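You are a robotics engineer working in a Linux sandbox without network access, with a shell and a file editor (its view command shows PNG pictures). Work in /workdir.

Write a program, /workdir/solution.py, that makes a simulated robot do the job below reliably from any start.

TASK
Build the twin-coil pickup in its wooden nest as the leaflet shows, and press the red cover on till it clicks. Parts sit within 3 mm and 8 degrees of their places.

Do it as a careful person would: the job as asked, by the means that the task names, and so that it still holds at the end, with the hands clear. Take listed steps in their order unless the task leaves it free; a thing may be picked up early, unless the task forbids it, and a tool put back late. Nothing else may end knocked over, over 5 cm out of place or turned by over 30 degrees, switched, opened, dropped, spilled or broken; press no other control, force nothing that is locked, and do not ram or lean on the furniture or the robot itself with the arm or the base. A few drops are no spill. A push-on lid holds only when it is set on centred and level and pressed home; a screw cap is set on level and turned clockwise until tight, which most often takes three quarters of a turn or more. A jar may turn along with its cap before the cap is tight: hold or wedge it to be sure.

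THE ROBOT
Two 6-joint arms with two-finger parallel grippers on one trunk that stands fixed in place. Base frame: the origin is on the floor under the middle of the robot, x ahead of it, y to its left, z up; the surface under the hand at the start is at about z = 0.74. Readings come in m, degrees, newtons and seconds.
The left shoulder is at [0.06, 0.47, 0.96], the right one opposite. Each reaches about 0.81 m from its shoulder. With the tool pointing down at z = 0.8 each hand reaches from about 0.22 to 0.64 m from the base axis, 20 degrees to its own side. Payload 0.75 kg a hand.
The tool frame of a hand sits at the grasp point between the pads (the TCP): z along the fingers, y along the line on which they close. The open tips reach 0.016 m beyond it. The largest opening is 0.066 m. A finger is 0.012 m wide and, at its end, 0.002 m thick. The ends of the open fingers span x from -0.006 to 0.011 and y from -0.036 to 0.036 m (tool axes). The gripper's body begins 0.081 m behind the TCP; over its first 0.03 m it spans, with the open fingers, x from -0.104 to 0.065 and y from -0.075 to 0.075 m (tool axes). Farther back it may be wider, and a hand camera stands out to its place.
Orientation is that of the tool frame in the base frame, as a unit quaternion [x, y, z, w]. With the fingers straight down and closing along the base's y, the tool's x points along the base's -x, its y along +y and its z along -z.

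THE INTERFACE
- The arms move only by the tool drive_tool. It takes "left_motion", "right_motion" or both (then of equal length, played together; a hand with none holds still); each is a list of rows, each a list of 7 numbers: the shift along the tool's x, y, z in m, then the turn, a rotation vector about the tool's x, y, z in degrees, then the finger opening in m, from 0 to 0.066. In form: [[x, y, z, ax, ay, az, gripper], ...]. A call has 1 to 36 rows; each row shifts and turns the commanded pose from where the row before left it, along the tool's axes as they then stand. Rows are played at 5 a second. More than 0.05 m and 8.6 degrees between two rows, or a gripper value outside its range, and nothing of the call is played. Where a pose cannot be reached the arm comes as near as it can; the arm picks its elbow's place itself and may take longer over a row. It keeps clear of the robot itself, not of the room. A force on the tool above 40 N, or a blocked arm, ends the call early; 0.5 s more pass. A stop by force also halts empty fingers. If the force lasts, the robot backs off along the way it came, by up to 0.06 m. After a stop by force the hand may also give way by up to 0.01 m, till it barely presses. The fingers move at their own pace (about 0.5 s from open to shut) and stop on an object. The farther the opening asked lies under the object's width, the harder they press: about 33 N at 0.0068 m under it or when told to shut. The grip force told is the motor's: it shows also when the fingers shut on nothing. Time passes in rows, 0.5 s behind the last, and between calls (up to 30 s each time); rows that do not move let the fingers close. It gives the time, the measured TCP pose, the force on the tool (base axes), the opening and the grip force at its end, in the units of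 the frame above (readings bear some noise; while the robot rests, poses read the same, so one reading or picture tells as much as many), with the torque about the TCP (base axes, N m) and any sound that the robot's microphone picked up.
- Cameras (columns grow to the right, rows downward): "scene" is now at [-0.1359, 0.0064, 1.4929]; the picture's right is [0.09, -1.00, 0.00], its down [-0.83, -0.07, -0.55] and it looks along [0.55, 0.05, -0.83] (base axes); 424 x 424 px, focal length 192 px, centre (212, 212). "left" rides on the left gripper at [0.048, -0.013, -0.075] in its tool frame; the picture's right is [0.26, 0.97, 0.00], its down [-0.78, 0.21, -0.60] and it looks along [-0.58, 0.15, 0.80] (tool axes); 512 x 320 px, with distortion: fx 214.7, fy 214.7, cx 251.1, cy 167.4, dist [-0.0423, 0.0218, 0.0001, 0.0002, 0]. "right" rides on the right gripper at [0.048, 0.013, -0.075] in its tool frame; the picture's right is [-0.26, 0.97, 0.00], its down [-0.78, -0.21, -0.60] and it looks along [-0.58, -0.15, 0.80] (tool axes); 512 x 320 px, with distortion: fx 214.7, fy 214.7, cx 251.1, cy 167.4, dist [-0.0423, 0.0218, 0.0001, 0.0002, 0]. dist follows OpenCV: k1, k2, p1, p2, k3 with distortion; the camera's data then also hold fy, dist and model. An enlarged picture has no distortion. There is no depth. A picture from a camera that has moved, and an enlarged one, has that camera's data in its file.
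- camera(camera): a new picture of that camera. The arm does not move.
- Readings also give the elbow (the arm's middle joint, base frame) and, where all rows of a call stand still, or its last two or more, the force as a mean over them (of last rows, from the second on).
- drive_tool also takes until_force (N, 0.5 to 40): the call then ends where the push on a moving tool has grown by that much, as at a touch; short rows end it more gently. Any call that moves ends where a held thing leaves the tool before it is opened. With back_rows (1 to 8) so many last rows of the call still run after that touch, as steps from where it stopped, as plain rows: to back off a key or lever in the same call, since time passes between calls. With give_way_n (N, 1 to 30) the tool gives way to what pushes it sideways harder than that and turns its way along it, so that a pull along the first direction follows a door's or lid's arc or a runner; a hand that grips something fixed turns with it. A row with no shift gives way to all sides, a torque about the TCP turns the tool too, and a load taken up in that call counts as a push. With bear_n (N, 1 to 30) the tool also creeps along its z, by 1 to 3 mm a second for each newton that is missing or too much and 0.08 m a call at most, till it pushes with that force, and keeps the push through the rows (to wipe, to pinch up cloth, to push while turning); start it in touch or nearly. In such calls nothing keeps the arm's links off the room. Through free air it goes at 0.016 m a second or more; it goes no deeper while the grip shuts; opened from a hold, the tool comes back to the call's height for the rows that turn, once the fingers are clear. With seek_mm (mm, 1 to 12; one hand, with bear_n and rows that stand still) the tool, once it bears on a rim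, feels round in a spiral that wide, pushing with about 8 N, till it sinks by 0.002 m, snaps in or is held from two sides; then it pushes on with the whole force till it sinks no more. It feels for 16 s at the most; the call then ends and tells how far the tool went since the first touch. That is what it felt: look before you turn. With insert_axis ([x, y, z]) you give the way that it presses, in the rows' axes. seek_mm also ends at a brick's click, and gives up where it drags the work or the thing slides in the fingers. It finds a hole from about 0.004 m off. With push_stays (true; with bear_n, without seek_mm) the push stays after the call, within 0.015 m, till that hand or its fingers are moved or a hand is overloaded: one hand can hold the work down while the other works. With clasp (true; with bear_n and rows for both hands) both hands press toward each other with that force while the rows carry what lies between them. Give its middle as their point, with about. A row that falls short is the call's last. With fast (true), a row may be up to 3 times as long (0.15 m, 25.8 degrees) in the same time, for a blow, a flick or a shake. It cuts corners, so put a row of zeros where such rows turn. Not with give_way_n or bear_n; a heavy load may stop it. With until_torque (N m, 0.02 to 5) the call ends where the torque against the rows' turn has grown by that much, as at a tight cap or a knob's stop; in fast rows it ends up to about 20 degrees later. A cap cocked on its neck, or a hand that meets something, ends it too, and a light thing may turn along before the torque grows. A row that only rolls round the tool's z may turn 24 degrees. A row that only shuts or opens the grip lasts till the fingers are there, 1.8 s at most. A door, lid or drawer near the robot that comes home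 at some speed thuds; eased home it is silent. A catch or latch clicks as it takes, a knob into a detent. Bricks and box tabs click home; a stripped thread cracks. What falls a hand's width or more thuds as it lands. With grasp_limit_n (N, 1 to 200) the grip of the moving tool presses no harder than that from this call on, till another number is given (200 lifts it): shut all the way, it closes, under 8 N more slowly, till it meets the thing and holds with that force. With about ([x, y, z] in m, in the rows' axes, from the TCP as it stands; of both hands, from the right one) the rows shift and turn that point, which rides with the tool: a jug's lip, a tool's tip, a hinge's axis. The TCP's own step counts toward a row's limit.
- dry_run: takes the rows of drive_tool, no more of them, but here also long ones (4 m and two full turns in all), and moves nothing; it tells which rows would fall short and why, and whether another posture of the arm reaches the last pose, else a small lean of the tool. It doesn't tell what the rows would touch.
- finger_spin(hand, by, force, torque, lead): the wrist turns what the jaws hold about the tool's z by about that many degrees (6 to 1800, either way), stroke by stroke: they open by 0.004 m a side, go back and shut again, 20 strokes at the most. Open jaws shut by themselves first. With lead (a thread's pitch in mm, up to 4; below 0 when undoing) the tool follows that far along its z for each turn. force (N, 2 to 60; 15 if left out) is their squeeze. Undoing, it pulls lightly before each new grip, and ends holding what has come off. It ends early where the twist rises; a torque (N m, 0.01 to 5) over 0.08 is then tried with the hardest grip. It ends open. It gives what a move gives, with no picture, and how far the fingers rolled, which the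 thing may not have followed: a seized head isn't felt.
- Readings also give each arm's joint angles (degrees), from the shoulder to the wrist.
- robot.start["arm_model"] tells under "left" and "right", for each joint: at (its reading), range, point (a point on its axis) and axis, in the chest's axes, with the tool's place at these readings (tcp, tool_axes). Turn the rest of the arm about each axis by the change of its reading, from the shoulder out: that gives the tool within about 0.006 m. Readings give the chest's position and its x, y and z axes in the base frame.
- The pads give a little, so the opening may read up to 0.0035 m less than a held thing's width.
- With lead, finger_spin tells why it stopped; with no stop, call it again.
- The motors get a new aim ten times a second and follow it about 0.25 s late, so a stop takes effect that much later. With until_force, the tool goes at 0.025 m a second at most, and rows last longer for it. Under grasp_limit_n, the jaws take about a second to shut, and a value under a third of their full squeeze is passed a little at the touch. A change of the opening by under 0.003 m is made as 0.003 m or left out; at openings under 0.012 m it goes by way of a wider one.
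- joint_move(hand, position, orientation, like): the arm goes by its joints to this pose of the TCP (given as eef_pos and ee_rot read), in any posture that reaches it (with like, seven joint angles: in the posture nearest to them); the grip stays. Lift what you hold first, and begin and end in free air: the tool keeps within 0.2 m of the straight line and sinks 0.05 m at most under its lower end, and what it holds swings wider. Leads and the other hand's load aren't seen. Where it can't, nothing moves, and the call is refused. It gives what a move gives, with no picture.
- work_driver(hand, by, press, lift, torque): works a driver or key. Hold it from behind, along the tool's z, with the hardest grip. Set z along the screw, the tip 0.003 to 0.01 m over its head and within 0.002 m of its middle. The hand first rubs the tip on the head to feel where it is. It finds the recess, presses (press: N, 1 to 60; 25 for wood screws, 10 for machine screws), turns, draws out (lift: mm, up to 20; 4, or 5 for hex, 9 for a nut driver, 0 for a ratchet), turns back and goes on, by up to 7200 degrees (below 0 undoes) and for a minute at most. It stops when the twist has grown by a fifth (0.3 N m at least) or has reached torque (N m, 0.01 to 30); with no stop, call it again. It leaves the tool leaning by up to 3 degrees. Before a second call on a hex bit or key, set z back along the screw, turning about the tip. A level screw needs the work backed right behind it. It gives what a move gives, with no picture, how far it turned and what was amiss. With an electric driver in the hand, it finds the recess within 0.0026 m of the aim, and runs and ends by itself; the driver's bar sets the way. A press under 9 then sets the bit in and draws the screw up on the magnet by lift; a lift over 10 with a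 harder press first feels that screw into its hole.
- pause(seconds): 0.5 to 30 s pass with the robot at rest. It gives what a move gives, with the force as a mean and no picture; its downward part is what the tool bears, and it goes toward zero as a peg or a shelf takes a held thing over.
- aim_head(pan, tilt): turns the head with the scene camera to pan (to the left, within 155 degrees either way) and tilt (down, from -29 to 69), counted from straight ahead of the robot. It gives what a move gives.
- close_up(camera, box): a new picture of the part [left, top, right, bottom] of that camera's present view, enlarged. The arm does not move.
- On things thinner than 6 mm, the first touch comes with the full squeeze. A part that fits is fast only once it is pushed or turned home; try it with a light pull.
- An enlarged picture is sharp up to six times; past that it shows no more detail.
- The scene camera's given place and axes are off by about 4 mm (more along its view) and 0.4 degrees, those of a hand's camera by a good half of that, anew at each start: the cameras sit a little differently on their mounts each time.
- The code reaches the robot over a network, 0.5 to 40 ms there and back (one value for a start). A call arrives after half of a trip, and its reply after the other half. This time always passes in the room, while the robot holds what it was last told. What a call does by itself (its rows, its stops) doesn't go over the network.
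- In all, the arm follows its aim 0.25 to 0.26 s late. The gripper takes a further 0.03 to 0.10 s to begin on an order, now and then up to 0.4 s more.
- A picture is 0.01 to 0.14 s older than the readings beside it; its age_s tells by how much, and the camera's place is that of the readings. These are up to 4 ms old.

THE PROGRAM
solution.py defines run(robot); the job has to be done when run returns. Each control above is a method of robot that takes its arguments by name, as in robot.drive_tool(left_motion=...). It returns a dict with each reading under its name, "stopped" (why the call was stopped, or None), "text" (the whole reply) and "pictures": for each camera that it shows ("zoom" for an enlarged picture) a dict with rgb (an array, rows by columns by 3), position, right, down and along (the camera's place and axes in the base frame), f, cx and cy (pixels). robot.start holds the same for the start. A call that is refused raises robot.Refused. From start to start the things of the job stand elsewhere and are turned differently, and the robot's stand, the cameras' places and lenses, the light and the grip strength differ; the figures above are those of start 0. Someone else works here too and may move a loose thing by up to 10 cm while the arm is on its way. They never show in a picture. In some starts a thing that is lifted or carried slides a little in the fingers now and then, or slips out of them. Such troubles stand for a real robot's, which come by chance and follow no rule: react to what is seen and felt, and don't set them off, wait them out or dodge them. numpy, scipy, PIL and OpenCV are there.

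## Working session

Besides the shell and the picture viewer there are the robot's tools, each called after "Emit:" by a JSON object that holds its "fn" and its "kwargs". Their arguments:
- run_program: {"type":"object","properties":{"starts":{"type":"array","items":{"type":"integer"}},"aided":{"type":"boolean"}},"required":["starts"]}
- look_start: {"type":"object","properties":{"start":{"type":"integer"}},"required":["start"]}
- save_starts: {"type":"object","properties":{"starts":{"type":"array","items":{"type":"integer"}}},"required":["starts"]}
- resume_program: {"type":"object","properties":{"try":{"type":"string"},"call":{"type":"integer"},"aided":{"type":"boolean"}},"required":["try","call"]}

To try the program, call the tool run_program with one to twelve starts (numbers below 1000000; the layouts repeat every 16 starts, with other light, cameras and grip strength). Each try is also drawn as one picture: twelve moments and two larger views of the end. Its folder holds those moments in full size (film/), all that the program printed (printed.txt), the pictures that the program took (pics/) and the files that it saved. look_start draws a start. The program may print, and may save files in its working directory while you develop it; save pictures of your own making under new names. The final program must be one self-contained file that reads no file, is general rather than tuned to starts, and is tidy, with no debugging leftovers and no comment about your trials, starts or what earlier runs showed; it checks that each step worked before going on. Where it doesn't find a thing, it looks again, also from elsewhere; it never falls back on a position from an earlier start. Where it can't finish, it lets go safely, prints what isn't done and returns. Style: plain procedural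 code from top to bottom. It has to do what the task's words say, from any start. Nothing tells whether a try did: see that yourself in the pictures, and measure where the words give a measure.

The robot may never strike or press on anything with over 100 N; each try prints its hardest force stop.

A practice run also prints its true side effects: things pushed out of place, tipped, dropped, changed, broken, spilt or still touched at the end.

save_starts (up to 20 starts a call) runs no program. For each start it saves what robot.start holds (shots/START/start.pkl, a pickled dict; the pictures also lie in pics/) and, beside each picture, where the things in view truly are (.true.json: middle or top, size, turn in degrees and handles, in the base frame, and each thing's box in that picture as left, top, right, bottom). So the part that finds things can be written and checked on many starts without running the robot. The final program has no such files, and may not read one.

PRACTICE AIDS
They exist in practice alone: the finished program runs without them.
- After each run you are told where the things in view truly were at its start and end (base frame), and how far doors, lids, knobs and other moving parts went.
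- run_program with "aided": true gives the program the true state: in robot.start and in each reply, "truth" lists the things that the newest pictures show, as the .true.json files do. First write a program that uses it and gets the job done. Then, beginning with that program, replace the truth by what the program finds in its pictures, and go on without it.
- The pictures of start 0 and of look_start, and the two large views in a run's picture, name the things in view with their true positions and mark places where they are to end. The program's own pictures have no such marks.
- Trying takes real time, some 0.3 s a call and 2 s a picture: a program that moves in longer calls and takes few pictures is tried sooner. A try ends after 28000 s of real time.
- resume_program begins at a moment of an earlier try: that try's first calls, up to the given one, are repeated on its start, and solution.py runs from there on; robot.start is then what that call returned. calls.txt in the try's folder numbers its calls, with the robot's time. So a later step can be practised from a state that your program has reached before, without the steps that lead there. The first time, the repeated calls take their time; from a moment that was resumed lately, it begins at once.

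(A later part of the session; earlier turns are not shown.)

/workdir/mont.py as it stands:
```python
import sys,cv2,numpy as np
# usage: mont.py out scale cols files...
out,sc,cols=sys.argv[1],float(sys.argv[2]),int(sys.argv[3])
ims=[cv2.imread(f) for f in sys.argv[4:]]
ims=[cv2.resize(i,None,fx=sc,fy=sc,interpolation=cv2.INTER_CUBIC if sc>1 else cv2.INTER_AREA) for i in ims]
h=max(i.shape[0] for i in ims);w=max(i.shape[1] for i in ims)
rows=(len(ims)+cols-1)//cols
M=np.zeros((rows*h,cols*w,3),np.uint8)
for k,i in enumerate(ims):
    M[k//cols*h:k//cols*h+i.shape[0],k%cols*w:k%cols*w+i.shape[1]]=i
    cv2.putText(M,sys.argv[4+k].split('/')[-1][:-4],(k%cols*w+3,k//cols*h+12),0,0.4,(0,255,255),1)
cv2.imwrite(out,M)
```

```bash
cd /workdir && cat solution.py dev/base.py; ls start0/pics runs/013_start0 runs/003_start0 runs/006_start0; cat runs/005_start0/truth.json | head -c 3500
```

```text
import numpy as np, json, pickle, os, sys
from scipy.spatial.transform import Rotation as Rot
def down(yaw=0.,pitch=0.):
    return (Rot.from_euler('z',yaw,degrees=True)*Rot.from_euler('y',180+pitch,degrees=True)).as_matrix()
class A:
    def __init__(s,robot):
        s.robot=robot; s.r=robot.start; s.cmd={h:s.pose(h) for h in('left','right')}; s.g={h:min(0.066,s.r[h+'_width']) for h in s.cmd}; s.log=[]
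    def pose(s,h):
        return np.array(s.r[h+'_eef_pos'],float),Rot.from_quat(s.r[h+'_ee_rot']).as_matrix()
    def go(s,h,p=None,R=None,g=None,step=0.04,hold=0,**kw):
        p0,R0=s.cmd[h]; p=p0 if p is None else np.array(p,float); R=R0 if R is None else R
        if g is not None: s.g[h]=g
        rv=Rot.from_matrix(R0.T@R).as_rotvec()
        n=int(max(1,np.ceil(np.linalg.norm(p-p0)/step),np.ceil(np.degrees(np.linalg.norm(rv))/8)))
        rows=[];Rk=R0
        for k in range(n):
            rows.append([*(Rk.T@(p-p0)/n),*np.degrees(rv/n),s.g[h]]);Rk=Rk@Rot.from_rotvec(rv/n).as_matrix()
        rows+=[[0]*6+[s.g[h]]]*hold
        s.r=s.robot.drive_tool(**{h+'_motion':[[float(x) for x in r] for r in rows]},**kw); s.cmd[h]=(p,R)
        q,Q=s.pose(h)
        if not getattr(s,'quiet',0): print(h[0],'t',s.r['time'],'cmd',np.round(p*1e3,1),'err',np.round((q-p)*1e3,1),'rot',np.round(Rot.from_matrix(Q@R.T).as_rotvec(degrees=True),1),'F',s.r[h+'_force'],'w',s.r[h+'_width'],s.r['stopped'] or '')
        return s.r
    def pic(s,h,box=None):
        r=s.robot.camera(camera=h) if box is None else s.robot.close_up(camera=h,box=box)
        p=list(r['pictures'].values())[0]
        s.log.append(dict(h=h,pic=p,r={k:v for k,v in s.r.items() if k!='pictures'},truth=r.get('truth')))
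        return r
    def save(s): pickle.dump(s.log,open('log.pkl','wb'))
SIDE = {'left': 1.0, 'right': -1.0}
def rz(a):
    c, s = np.cos(a), np.sin(a)
    return np.array([[c, -s, 0], [s, c, 0], [0, 0, 1.0]])
def ry(a):
    c, s = np.cos(a), np.sin(a)
    return np.array([[c, 0, s], [0, 1.0, 0], [-s, 0, c]])
def fk(h, q):
    s = -SIDE[h]
    R = rz(s*q[0]) @ ry(q[1]); p = np.array([0.06, 0.47*SIDE[h], 0.96]) + R @ [0.05955, 0, 0.3]
    R = R @ ry(q[2]); p = p + R @ [0, 0, 0.3]
    R = R @ rz(s*q[3]) @ ry(q[4]) @ rz(s*q[5])
    return p + R @ [0, 0, 0.1997], R
def ik(h, p, R):
    s = -SIDE[h]
    w = p - R[:, 2]*0.1997 - [0.06, 0.47*SIDE[h], 0.96]
    a = np.hypot(0.05955, 0.3); b = 0.3; off = np.arctan2(0.05955, 0.3); d = np.linalg.norm(w)
    q0 = np.arctan2(w[1], w[0])
    q1 = np.arctan2(np.hypot(w[0], w[1]), w[2]) - np.arccos((a*a+d*d-b*b)/(2*a*d)) - off
    q2 = np.pi - np.arccos((a*a+b*b-d*d)/(2*a*b)) + off
    M = (rz(q0) @ ry(q1+q2)).T @ R
    return np.array([s*q0, q1, q2, s*np.arctan2(M[1,2], M[0,2]), np.arccos(M[2,2]), s*np.arctan2(M[2,1], -M[2,0])])
def qread(a,h):
    return np.radians(np.delete(a.r[h+'_joint angles'],2))
def playq(a,h,qs,**kw):
    p0,R0=a.cmd[h];rows=[]
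    for q in qs:
        p,R=fk(h,q)
        rows.append([float(x) for x in [*(R0.T@(p-p0)),*Rot.from_matrix(R0.T@R).as_rotvec(degrees=True),a.g[h]]]);p0,R0=p,R
    a.r=a.robot.drive_tool(**{h+'_motion':rows},**kw);a.cmd[h]=(p0,R0)
    a.log.append(dict(h=h,q=qs[-1],r={k:v for k,v in a.r.items() if k!='pictures'}))
    return a.r
def goq(a,h,q,**kw):
    q0=ik(h,*a.cmd[h])
    T=[fk(h,q0+(q-q0)*k/10) for k in range(11)]
    n=int(np.ceil(10*max(max(np.linalg.norm(A[0]-B[0])/0.04,Rot.from_matrix(A[1].T@B[1]).magnitude()/np.radians(8)) for A,B in zip(T,T[1:]))+0.01))
    qs=[q0+(q-q0)*(k+1)/n for k in range(n)]+[q]*2
    for k in range(0,len(qs),36): r=playq(a,h,qs[k:k+36],**kw)
    return r
def run(robot):
    sys.stdout=open('out.txt','w')
    np.set_printoptions(suppress=True,linewidth=200,precision=2)
    a=A(robot); h='right';a.quiet=1
    a.go('left',[0.3,0.4,1.0],down())
    R=down(90,-25)@rz(np.pi);p=np.array([0.48,-0.05,0.86])
    goq(a,h,ik(h,p+[0,0,.03],R))
    def err():
        qc=ik(h,*a.cmd[h]); qq=qread(a,h)
        return np.r_[np.degrees((qq+ik(h,*a.pose(h)))/2-qc),1e3*(a.pose(h)[0]-a.cmd[h][0])]
    for tag,kw in [('one',{}),('hold',dict(hold=2)),('sub',dict(step=0.00051)),('gw',dict(give_way_n=30)),('gwhold',dict(give_way_n=30,hold=2))]:
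        a.go(h,p+[0,0,.03]);a.r=robot.pause(seconds=10);a.go(h,p)
        E=[]
        for k in range(24):
            a.go(h,p-[0,0,0.003*(k+1)],**kw);E.append(err())
        E=np.array(E);print(tag,'mean',E.mean(0),'sd',E.std(0),'diffsd/1.4',np.diff(E,axis=0).std(0)/1.414)
        if tag in('one','sub'): print(E.T)
    a.go(h,p+[0,0,.03],g=0.0);a.go(h,p)
    for k in range(3):
        a.go(h,bear_n=3,insert_axis=(R.T@[0,0,-1]).tolist());print(a.r['time'],err(),a.r[h+'_force'],[l for l in a.r['text'].split('\n') if not l.startswith(('left','right','chest','head'))])
    a.save();sys.stdout.flush()
import numpy as np, json, pickle, os, sys
from scipy.spatial.transform import Rotation as Rot
def down(yaw=0.,pitch=0.):
    return (Rot.from_euler('z',yaw,degrees=True)*Rot.from_euler('y',180+pitch,degrees=True)).as_matrix()
class A:
    def __init__(s,robot):
        s.robot=robot; s.r=robot.start; s.cmd={h:s.pose(h) for h in('left','right')}; s.g={h:min(0.066,s.r[h+'_width']) for h in s.cmd}; s.log=[]
    def pose(s,h):
        return np.array(s.r[h+'_eef_pos'],float),Rot.from_quat(s.r[h+'_ee_rot']).as_matrix()
    def go(s,h,p=None,R=None,g=None,step=0.04,hold=0,**kw):
        p0,R0=s.cmd[h]; p=p0 if p is None else np.array(p,float); R=R0 if R is None else R
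        if g is not None: s.g[h]=g
        rv=Rot.from_matrix(R0.T@R).as_rotvec()
        n=int(max(1,np.ceil(np.linalg.norm(p-p0)/step),np.ceil(np.degrees(np.linalg.norm(rv))/8)))
        rows=[];Rk=R0
        for k in range(n):
            rows.append([*(Rk.T@(p-p0)/n),*np.degrees(rv/n),s.g[h]]);Rk=Rk@Rot.from_rotvec(rv/n).as_matrix()
        rows+=[[0]*6+[s.g[h]]]*hold
        s.r=s.robot.drive_tool(**{h+'_motion':[[float(x) for x in r] for r in rows]},**kw); s.cmd[h]=(p,R)
        q,Q=s.pose(h)
        if not getattr(s,'quiet',0): print(h[0],'t',s.r['time'],'cmd',np.round(p*1e3,1),'err',np.round((q-p)*1e3,1),'rot',np.round(Rot.from_matrix(Q@R.T).as_rotvec(degrees=True),1),'F',s.r[h+'_force'],'w',s.r[h+'_width'],s.r['stopped'] or '')
        return s.r
    def pic(s,h,box=None):
        r=s.robot.camera(camera=h) if box is None else s.robot.close_up(camera=h,box=box)
        p=list(r['pictures'].values())[0]
        s.log.append(dict(h=h,pic=p,r={k:v for k,v in s.r.items() if k!='pictures'},truth=r.get('truth')))
        return r
    def save(s): pickle.dump(s.log,open('log.pkl','wb'))
runs/003_start0:
calls.txt
film
film.png
pics
printed.txt
solution.py

runs/006_start0:
calls.txt
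film
film.png
log.pkl
pics
printed.txt
solution.py

runs/013_start0:
calls.txt
film
film.png
log.pkl
out.txt
pics
printed.txt
solution.py

start0/pics:
000_left.json
000_left.png
000_right.json
000_right.png
000_scene.json
000_scene.png
[[{"name": "green pickup base", "centre": [0.358, -0.019, 0.762], "size": [0.108, 0.056, 0.024], "yaw": -92.0, "tilt": 0, "foot_top_z": [0.75, 0.774]}, {"name": "grey bar magnet", "centre": [0.298, -0.211, 0.744], "size": [0.072, 0.012, 0.008], "yaw": -68.0, "tilt": 0, "foot_top_z": [0.74, 0.748]}, {"name": "wound coil", "centre": [0.549, -0.199, 0.747], "size": [0.096, 0.022, 0.014], "yaw": -120.0, "tilt": 0, "foot_top_z": [0.74, 0.754]}, {"name": "grey bar magnet", "centre": [0.478, -0.179, 0.744], "size": [0.072, 0.012, 0.008], "yaw": 65.0, "tilt": 0, "foot_top_z": [0.74, 0.748]}, {"name": "wound coil", "centre": [0.39, -0.213, 0.747], "size": [0.096, 0.022, 0.014], "yaw": -168.0, "tilt": 0, "foot_top_z": [0.74, 0.754]}, {"name": "steel pole piece", "centre": [0.509, 0.055, 0.75], "size": [0.01, 0.01, 0.021], "yaw": -70.0, "tilt": 0, "foot_top_z": [0.74, 0.761]}, {"name": "steel pole piece", "centre": [0.614, 0.176, 0.75], "size": [0.01, 0.01, 0.021], "yaw": 100.0, "tilt": 0, "foot_top_z": [0.74, 0.761]}, {"name": "steel pole piece", "centre": [0.63, -0.169, 0.75], "size": [0.01, 0.01, 0.021], "yaw": -125.0, "tilt": 0, "foot_top_z": [0.74, 0.761]}, {"name": "steel pole piece", "centre": [0.418, 0.168, 0.75], "size": [0.01, 0.01, 0.021], "yaw": 98.0, "tilt": 0, "foot_top_z": [0.74, 0.761]}, {"name": "steel pole piece", "centre": [0.43, 0.027, 0.75], "size": [0.01, 0.01, 0.021], "yaw": -172.0, "tilt": 0, "foot_top_z": [0.74, 0.761]}, {"name": "steel pole piece", "centre": [0.33, 0.075, 0.75], "size": [0.01, 0.01, 0.021], "yaw": -76.0, "tilt":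 0, "foot_top_z": [0.74, 0.761]}, {"name": "steel pole piece", "centre": [0.366, 0.162, 0.75], "size": [0.01, 0.01, 0.021], "yaw": -156.0, "tilt": 0, "foot_top_z": [0.74, 0.761]}, {"name": "steel pole piece", "centre": [0.302, 0.164, 0.75], "size": [0.01, 0.01, 0.021], "yaw": -58.0, "tilt": 0, "foot_top_z": [0.74, 0.761]}, {"name": "red pickup cover", "centre": [0.619, -0.021, 0.754], "size": [0.104, 0.052, 0.028], "yaw": 89.0, "tilt": 0, "foot_top_z": [0.74, 0.768]}, {"name": "tapered control panel", "centre": [0.37, 0.4, 0.751], "size": [0.177, 0.041, 0.002], "yaw": -90.0, "tilt": 0, "foot_top_z": [0.75, 0.752]}, {"name": "brown carton left bottom flap", "centre": [0.378, -0.565, 0.748], "handles": [[0.345, -0.591, 0.749]], "moves": "turns", "axis": [0.0, -1.0, 0.03], "pivot": [0.418, -0.565, 0.748], "now": 0.0, "shut_open": [90.0, 0.0]}], [{"name": "green pickup base", "centre": [0.358, -0.019, 0.762], "size": [0.108, 0.056, 0.024], "yaw": -92.0, "tilt": 0, "foot_top_z": [0.75, 0.774]}, {"name": "grey bar magnet", "centre": [0.298, -0.211, 0.744], "size": [0.072, 0.012, 0.008], "yaw": -68.0, "tilt": 0, "foot_top_z": [0.74, 0.748]}, {"name": "wound coil", "centre": [0.549, -0.199, 0.747], "size": [0.096, 0.022, 0.014], "yaw": -120.0, "tilt": 0, "foot_top_z": [0.74, 0.754]}, {"name": "grey bar magnet", "centre": [0.478, -0.179, 0.744], "size": [0.072, 0.012, 0.008], "yaw": 65.0, "tilt": 0, "foot_top_z": [0.74, 0.748]}, {"name": "wound coil", "centre": [0.39, -0.213, 0.747], "size": [0.096, 0.022, 0.014], "yaw": -168.0, "tilt": 0, "foot_top_z": [0.74, 0.754]}, {"name": "steel pole piece", "centre": [0.509, 0.055, 0.75], "size": [0.01, 0.01, 0.021], "yaw": -70.0, "tilt": 0, "foot_top_z": [0.74, 0.761]}, {"name": "steel pole piece", "centre": [0.614, 0.176, 0.75], "size":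 [0.01, 0.01, 0.021], "yaw": 100.0, "tilt": 0, "foot_top_z": [0.74, 0.761]}, {"name": "steel pole piece", "centre": [0.63, -0.169, 
```

View /workdir/dev/lay0.png

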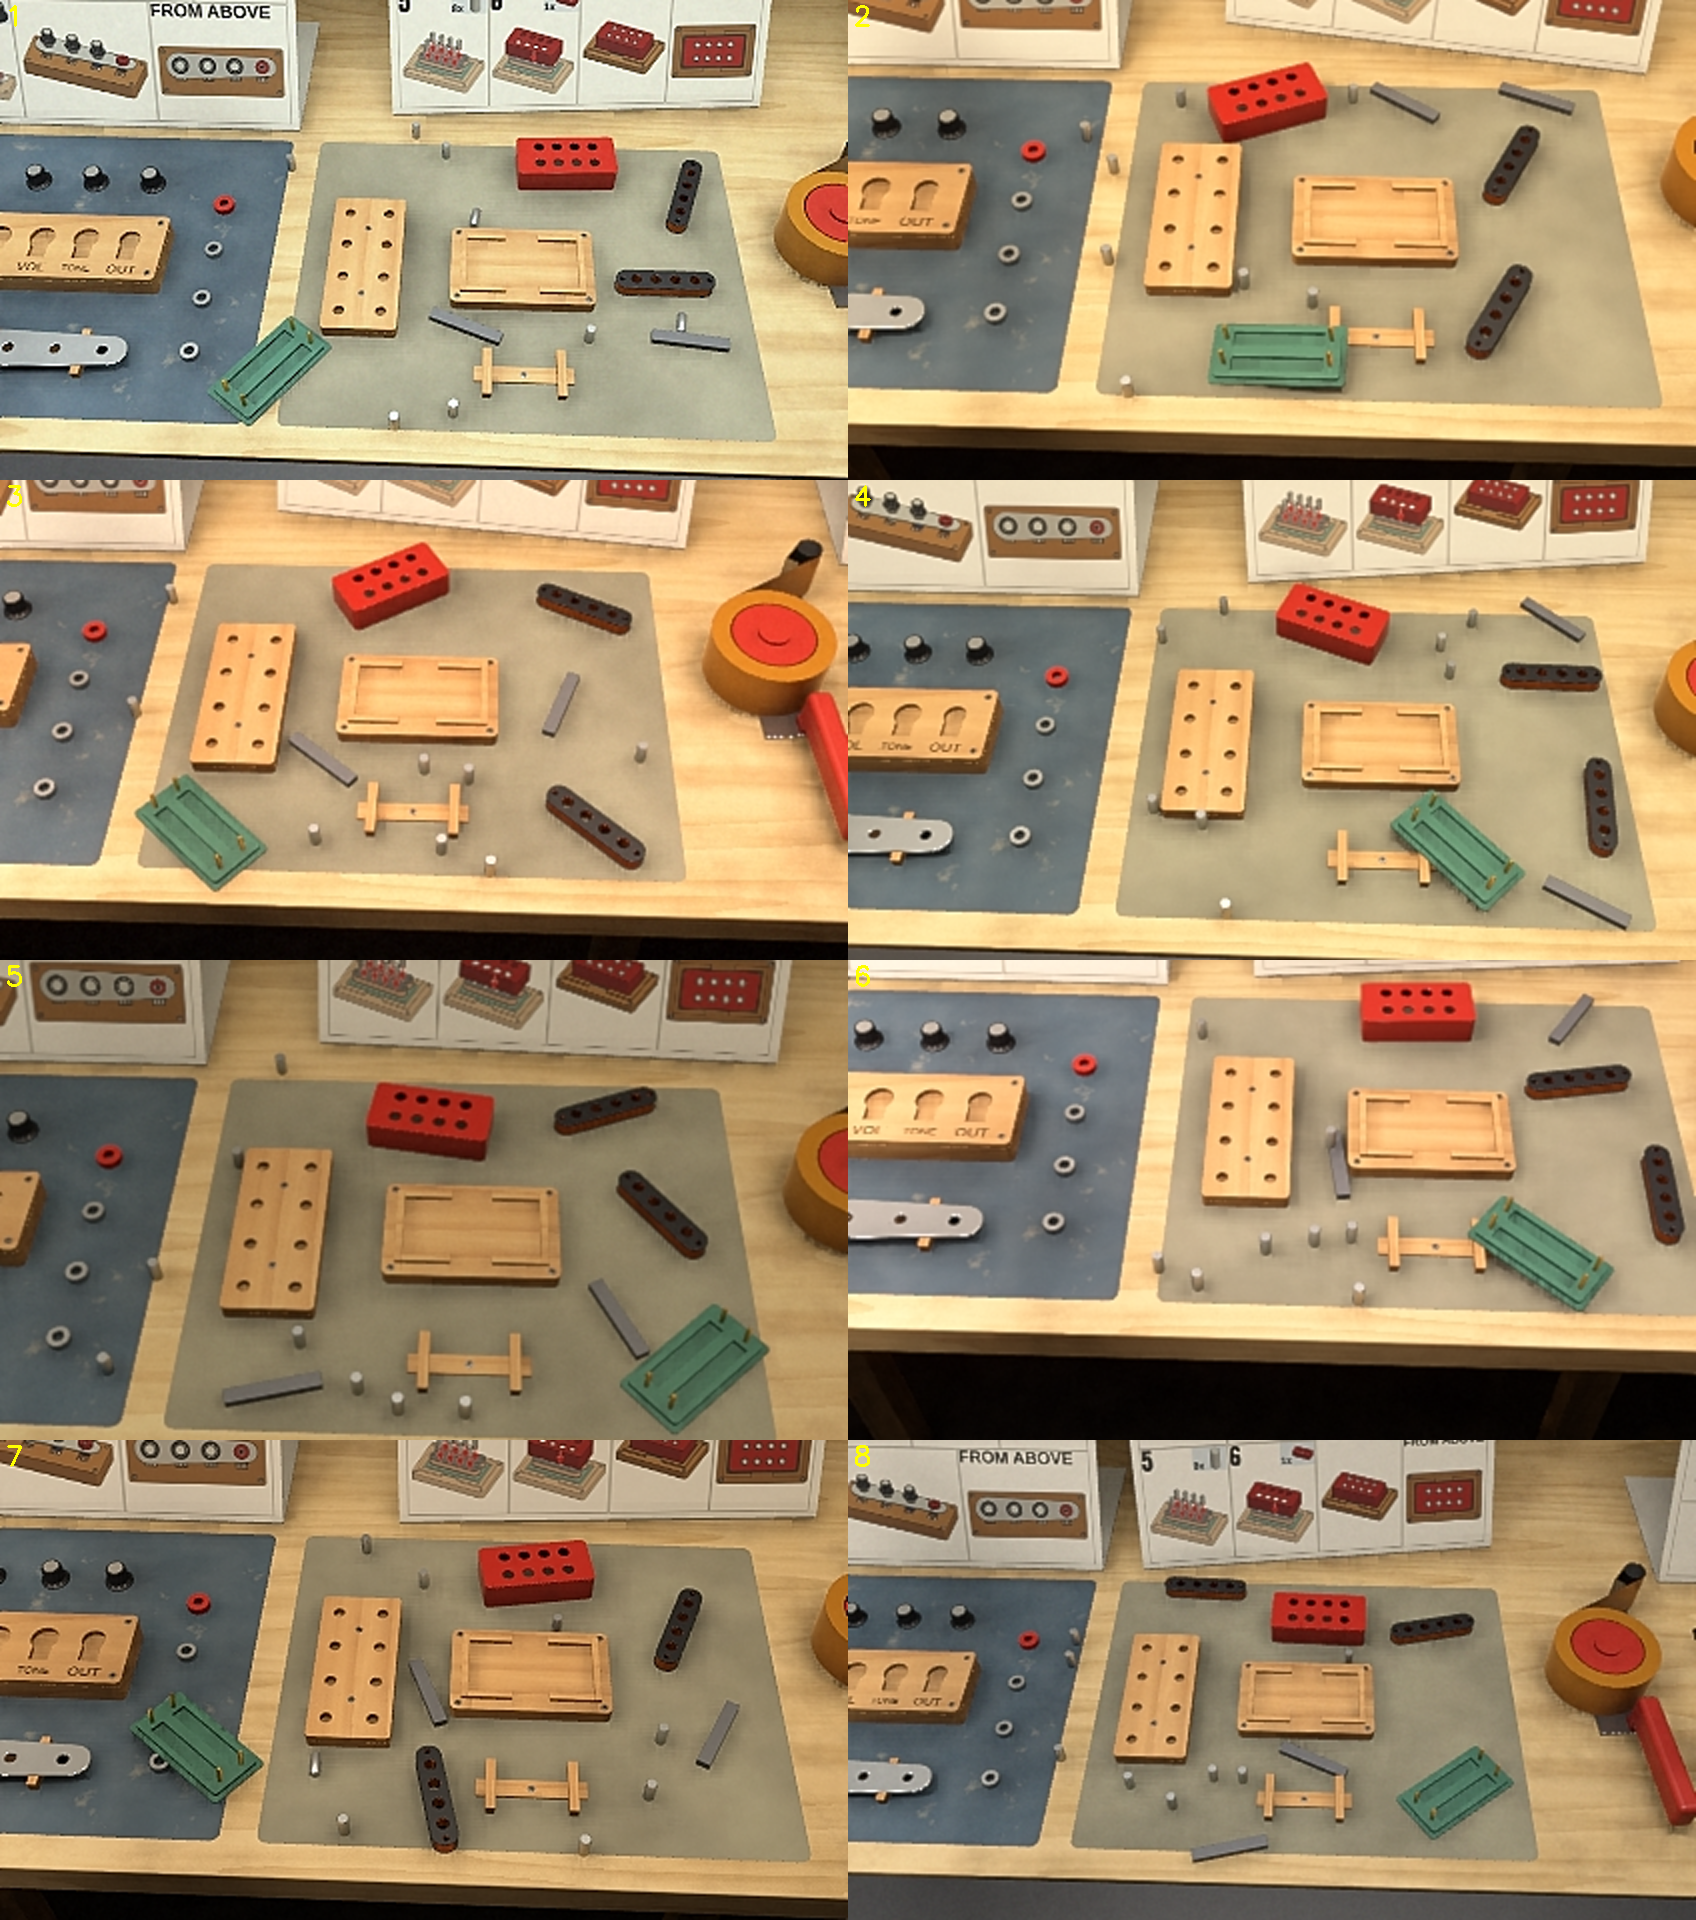

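View /workdir/dev/lay1.png

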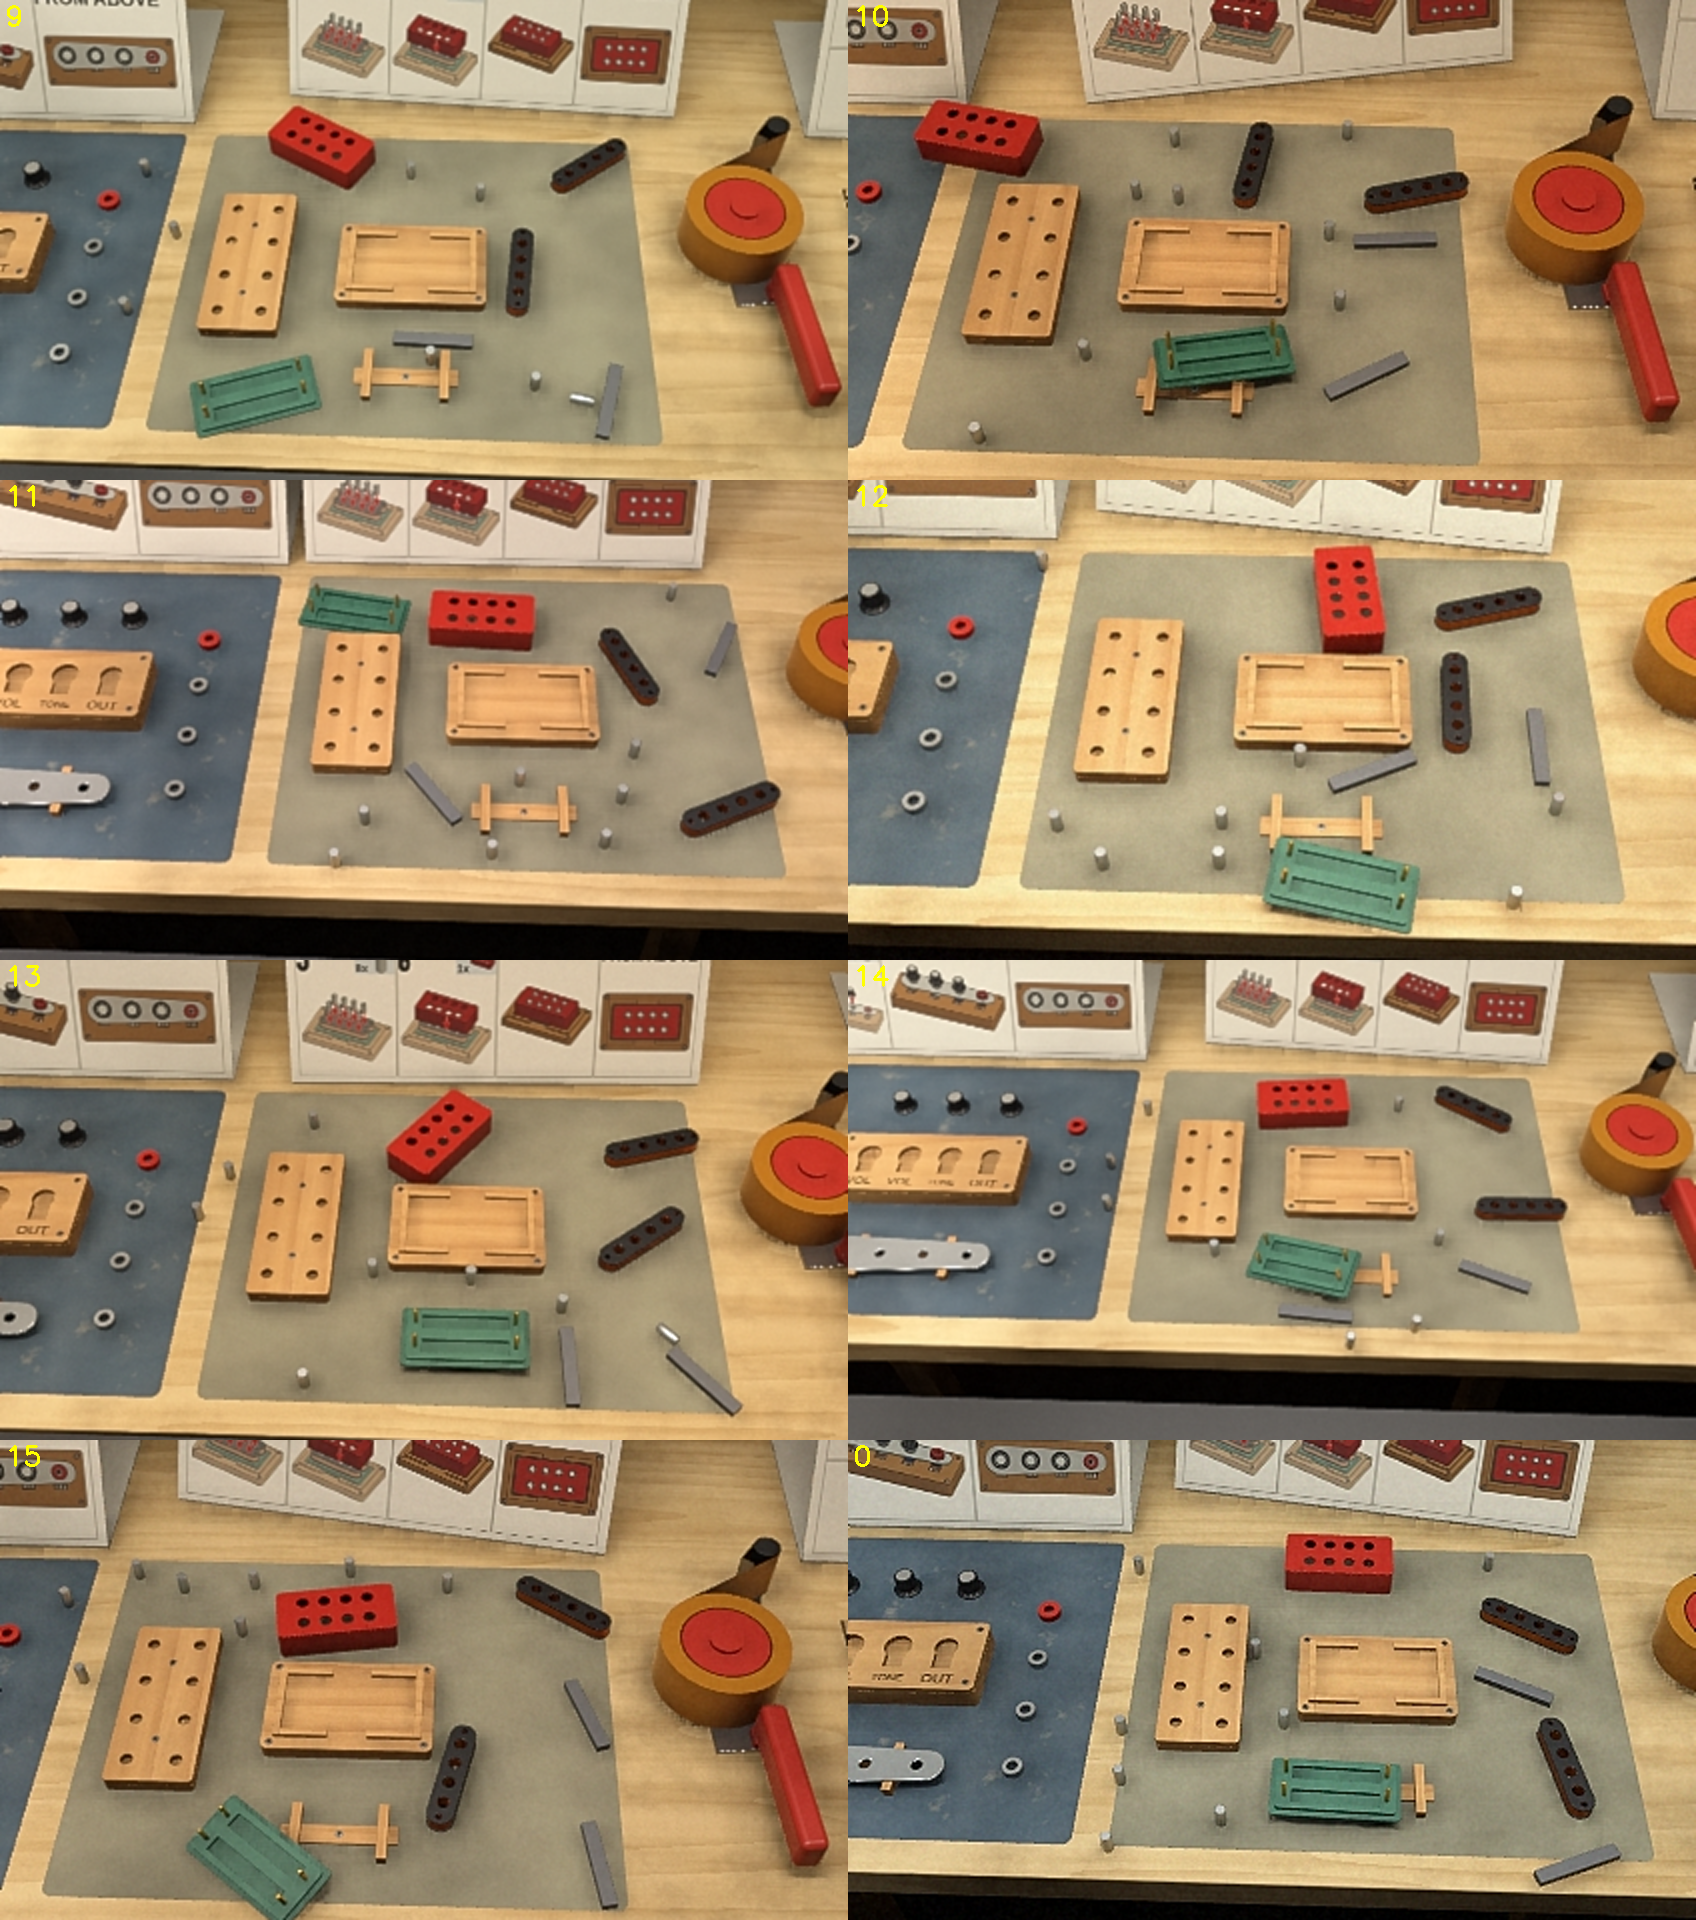

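```bash
cd /workdir && ls runs/010_start18/pics | head -8; python3 mont.py /tmp/m.png 1 3 runs/010_start18/pics/0{10,30,45,50,55,60}_*.png; cat runs/013_start0/out.txt | tail -22 | cut -c1-260; ls /tmp/t*.py
```

```text
000_left.json
000_left.png
000_right.json
000_right.png
000_scene.json
000_scene.png
005_scene.json
005_scene.png
 [ 0.05  0.03  0.06  0.04  0.02  0.03  0.17 -0.01  0.15  0.09  0.09  0.01 -0.03  0.01  0.05  0.05  0.09  0.08  0.07  0.11  0.12  0.21  0.12  0.09]
 [ 0.22  0.36  0.28  0.32  0.39  0.3   0.22  0.37  0.23  0.16  0.21  0.25  0.41  0.5   0.28  0.23  0.19  0.22  0.22  0.27  0.18  0.15  0.27  0.35]
 [ 0.23  0.27  0.11  0.25  0.27  0.25  0.17  0.31  0.11  0.18  0.09  0.23  0.22  0.19  0.09  0.2   0.18  0.18  0.13  0.09  0.02 -0.07  0.18  0.18]
 [ 1.4   2.1   1.8   1.9   2.    2.2   1.8   1.4   1.6   1.6   1.5   1.6   1.7   1.9   2.2   2.    2.2   2.2   2.1   2.1   1.9   2.1   1.8   1.5 ]
 [ 1.2   1.5   1.7   1.7   1.8   1.9   1.8   1.3   1.5   1.4   1.4   1.3   1.2   1.5   1.9   1.7   1.6   1.6   1.7   1.5   1.6   1.7   1.5   1.1 ]
 [ 8.2   8.9   9.2   9.7  10.2   9.6  10.5   9.2   9.5   9.6   9.9   9.    8.7   9.    9.7   9.5   9.4   9.8   9.8  10.3   9.8  10.2   8.3   8.1 ]]
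hold mean [-0.09 -0.82 -0.1   0.14  0.2   0.04  1.77  0.91  9.17] sd [0.03 0.08 0.15 0.04 0.11 0.06 0.3  0.23 0.59] diffsd/1.4 [0.01 0.06 0.07 0.03 0.08 0.04 0.12 0.1  0.38]
sub mean [-0.   -0.34 -0.44  0.13  0.07  0.16  2.07  1.96  6.13] sd [0.05 0.32 0.23 0.05 0.1  0.11 0.6  0.88 2.07] diffsd/1.4 [0.01 0.07 0.04 0.04 0.07 0.04 0.21 0.16 0.54]
[[-0.02 -0.04 -0.03 -0.05 -0.05 -0.05 -0.06 -0.04 -0.05 -0.05 -0.03 -0.04 -0.02 -0.05 -0.02 -0.01  0.01  0.04  0.05  0.07  0.08  0.07  0.09  0.1 ]
 [-0.9  -0.72 -0.81 -0.81 -0.74 -0.65 -0.61 -0.57 -0.57 -0.42 -0.34 -0.38 -0.25 -0.11 -0.14 -0.19 -0.26  0.03 -0.07 -0.04  0.01  0.03  0.06  0.23]
 [ 0.07 -0.1  -0.06 -0.11 -0.15 -0.23 -0.28 -0.34 -0.35 -0.44 -0.45 -0.51 -0.59 -0.64 -0.62 -0.62 -0.62 -0.7  -0.58 -0.65 -0.6  -0.63 -0.73 -0.7 ]
 [ 0.12  0.16  0.06  0.19  0.19  0.19  0.19  0.11  0.18  0.13  0.09  0.07  0.07  0.12  0.03  0.07  0.05  0.14  0.17  0.15  0.21  0.2   0.13  0.14]
 [ 0.09  0.2   0.21  0.15  0.11  0.08  0.13  0.05  0.07  0.25  0.05  0.13  0.12  0.18  0.14 -0.04 -0.01  0.07 -0.03 -0.06 -0.13 -0.14  0.02 -0.05]
 [-0.02  0.03  0.06  0.04  0.02  0.06  0.05  0.11  0.09  0.14  0.12  0.1   0.1   0.13  0.28  0.28  0.36  0.22  0.26  0.29  0.25  0.26  0.29  0.33]
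 [ 0.6   0.9   0.9   1.5   1.6   1.9   2.2   2.4   2.3   2.1   2.4   2.6   2.6   2.7   2.4   3.    2.8   2.4   2.3   2.3   1.9   2.2   2.    1.6 ]
 [ 0.7   0.6   0.6   1.    1.1   1.4   1.3   1.5   1.6   1.5   1.6   1.6   2.    1.9   1.9   2.6   2.9   2.6   2.7   3.1   3.1   3.2   3.4   3.2 ]
 [ 8.8   7.9   8.7   9.2   8.7   8.1   8.1   8.1   7.7   6.8   6.2   6.7   5.9   5.    5.    5.6   6.1   3.9   4.2   4.2   3.4   3.5   3.7   1.7 ]]
gw mean [ 0.2   0.17 -0.99  0.08 -0.05  0.33  2.17  4.73  4.11] sd [0.01 0.07 0.11 0.05 0.06 0.07 0.36 0.26 0.59] diffsd/1.4 [0.01 0.07 0.08 0.04 0.06 0.07 0.27 0.21 0.56]
gwhold mean [ 0.19 -0.   -0.67  0.14 -0.15  0.24  1.57  4.07  4.12] sd [0.01 0.06 0.09 0.06 0.08 0.05 0.26 0.21 0.49] diffsd/1.4 [0.01 0.06 0.08 0.05 0.07 0.05 0.21 0.21 0.36]
198.5 [ 0.2   0.23 -0.1   0.26 -0.53 -0.05 -0.4   3.   -1.4 ] [2.8, 3.0, 2.8] ['time: 198.5']
199.2 [ 0.2   0.24 -0.09  0.26 -0.54 -0.1  -0.4   3.   -1.6 ] [2.0, 1.7, 2.5] ['time: 199.2']
200.0 [ 0.19  0.29 -0.01  0.38 -0.82 -0.26  0.1   3.4  -1.7 ] [2.9, 2.6, 1.9] ['time: 200.0']
/tmp/t1.py
/tmp/t10.py
/tmp/t11.py
/tmp/t12.py
/tmp/t2.py
/tmp/t3.py
/tmp/t4.py
/tmp/t5.py
/tmp/t6.py
/tmp/t7.py
/tmp/t8.py
/tmp/t9.py[ WARN:0@0.031] global loadsave.cpp:275 findDecoder imread_('runs/010_start18/pics/010_*.png'): can't open/read file: check file path/integrity
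[ WARN:0@0.031] global loadsave.cpp:275 findDecoder imread_('runs/010_start18/pics/030_*.png'): can't open/read file: check file path/integrity
[ WARN:0@0.031] global loadsave.cpp:275 findDecoder imread_('runs/010_start18/pics/045_*.png'): can't open/read file: check file path/integrity
[ WARN:0@0.031] global loadsave.cpp:275 findDecoder imread_('runs/010_start18/pics/050_*.png'): can't open/read file: check file path/integrity
[ WARN:0@0.031] global loadsave.cpp:275 findDecoder imread_('runs/010_start18/pics/055_*.png'): can't open/read file: check file path/integrity
Traceback (most recent call last):
  File "/workdir/mont.py", line 5, in <module>
    ims=[cv2.resize(i,None,fx=sc,fy=sc,interpolation=cv2.INTER_CUBIC if sc>1 else cv2.INTER_AREA) for i in ims]
         ~~~~~~~~~~^^^^^^^^^^^^^^^^^^^^^^^^^^^^^^^^^^^^^^^^^^^^^^^^^^^^^^^^^^^^^^^^^^^^^^^^^^^^^^
cv2.error: OpenCV(4.12.0) /io/opencv/modules/imgproc/src/resize.cpp:4208: error: (-215:Assertion failed) !ssize.empty() in function 'resize'
```

```bash
cd /workdir && F=($(ls runs/010_start18/pics/*zoom.png)); echo ${#F[@]}; python3 mont.py /tmp/m.png 1 3 ${F[5]} ${F[15]} ${F[30]} ${F[42]} ${F[48]} ${F[55]} ${F[60]} ${F[62]} ${F[63]}; cat runs/010_start18/solution.py | sed -n '/def run/,$p'; cat /tmp/t7.py | head -60
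```

```text
125
def run(robot):
    sys.stdout=open('out.txt','w')
    a=A(robot)
    nut=[t for t in robot.start['truth'] if 'silver' in t['name']] if isinstance(robot.start['truth'],list) else None
    park={h:ik(h,np.array([0.3,0.47*SIDE[h],1.0]),down()) for h in SIDE}
    for h in SIDE: goq(a,h,park[h])
    robot.aim_head(pan=0,tilt=51)
    r=robot.camera(camera='scene');p=r['pictures']['scene']
    pan=[t for t in r['truth'] if 'tapered' in t['name']]
    N=np.array([0.47,-0.05,0.75]) if not pan else np.array(pan[0]['centre'])+[0.1,-0.45,0]
    for dy in (-0.14,0,0.14):
        d=N+[0,dy,0]-p['position']
        u,v=p['cx']+p['f']*d@p['right']/(d@p['along']),p['cy']+p['f']*d@p['down']/(d@p['along'])
        a.pic('scene',[int(u-36),int(v-36),int(u+36),int(v+36)])
    rng=np.random.default_rng(1)
    for h in SIDE:
        qs=[]
        while len(qs)<44:
            yaw=rng.uniform(10,110)*-SIDE[h]; lean=rng.uniform(0,42); over=rng.random()<0.7
            R=down(yaw,-lean)@rz(np.pi*over+rng.normal()*0.3)
            tgt=N+[rng.uniform(-0.11,0.06),rng.uniform(-0.07,0.17),0]
            view=R@[-0.45,0.12*SIDE[h],0.88]
            P=tgt-view/-view[2]*rng.uniform(0.075,0.13)*(1 if over else 0.7)
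            P[2]=max(P[2],0.825)
            q=ik(h,P,R)
            if np.isfinite(q).all() and q[2]>np.radians(38) and q[1]<np.radians(66) and abs(q[5])<np.radians(170) and q[4]>np.radians(15) and abs(q[3])<1.8: qs.append(q)
        qs.sort(key=lambda q:q[5])
            goq(a,h,q)
            if a.r['stopped']: print(a.r['text'])
            a.pic(h,[64,0,448,240])
            if k==40:
                for g in (0.05,0.03,0.012,0.0,0.066):
                    a.go(h,g=g,hold=4);a.pic(h,[96,60,416,260])
                for j in range(6):
                    for sg in (1,-1):
                        goq(a,h,q+sg*np.radians(3)*np.eye(6)[j]);goq(a,h,q);a.pic(h,[64,0,448,240])
        goq(a,h,park[h])
    a.save();sys.stdout.flush()
exec(open('/workdir/dev/meas.py').read())
from scipy.optimize import least_squares
items,K=pickle.load(open('/workdir/dev/items2.pkl','rb'))
N=items[0]['pose']
def torque(h,q):
    Fr=joint_frames(h,q);ms=[(1,[0.01,0,0.2],0.8),(2,[0,0,0.15],0.7),(5,[0,0,0.08],0.9)]
    t=np.zeros(6)
    for j in range(6):
        ax=Fr[j][:3,2]*-SIDE[h] if j in(0,3,5) else Fr[j][:3,1]
        for k,c,m in ms:
            if k>=j: t[j]+=ax@np.cross(apply(Fr[k],c)-Fr[j][:3,3],[0,0,-9.8*m])
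    return t
for run in ['010_start0','010_start18']:
  for h in SIDE:
    S=[I for I in items if I['run']==run and I['h']==h]
    for I in S:
        I['T']=readpose(I['r'],h);I['q']=backward(h,I['T']);I['tau']=torque(h,I['q']);I['mount']=inverse(I['T'])@I['read']
        I['sd']=np.sqrt(np.diag(np.linalg.inv(I['info']+np.eye(6))))
    S=[I for I in S if I['share']>0.6 and I['sd'][3:].max()<0.004]
    def res(x,S=S):
        r=[]
        for I in S:
            q=I['q']+x[:6]+np.r_[0,x[12:16],0]*I['tau']+x[22:28]*(I['q']-S[0]['q'])
            C=to_pose(x[16:22])@forward(h,q)@to_pose(x[6:12])
            e=to_twist(inverse(C)@I['view']['pose']@inverse(I['mount']))
            r.append(np.r_[C[:3,:3]@e[:3]/MM,e[3:]/DEG*3])
        return np.array(r)
    print(run,h,len(S),'raw mean',res(np.zeros(28)).mean(0)/[1,1,1,3,3,3],'sd',res(np.zeros(28)).std(0)/[1,1,1,3,3,3])
    for name,sd in [('off+mount',[.05]*6+[.003]*3+[.006]*3+[1e-7]*16),('+sag',[.05]*6+[.003]*3+[.006]*3+[.05]*4+[1e-7]*12),('+base',[.05]*6+[.003]*3+[.006]*3+[.05]*4+[.01]*6+[1e-7]*6),('+gain',[.05]*6+[.003]*3+[.006]*3+[.05]*4+[1e-7]*6+[.03]*6)]:
        sd=np.array(sd)
        o=least_squares(lambda y:np.r_[res(y*sd).ravel(),y*.5],np.zeros(28),loss='soft_l1');x=o.x*sd;r=res(x)
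        print('  ',name,'mad',1.48*np.median(np.abs(r),0)/[1,1,1,3,3,3],'off',x[:6]/DEG,'mnt',x[6:9]/MM,x[9:12]/DEG,'sag',x[12:16]/DEG,x[16:22]*1e3 if name=='+base' else x[22:]*100)
        if name=='+sag': xs=x
    if 1:
      for I in S:
        k=(I['key'][1]-3)%61
        if 40<=k<58 and run=='010_start0':
            T=I['view']['pose']@inverse(I['mount'])@inverse(to_pose(xs[6:12]))
            print(k,(backward(h,T)-I['q'])/DEG,I['q']/DEG)
```

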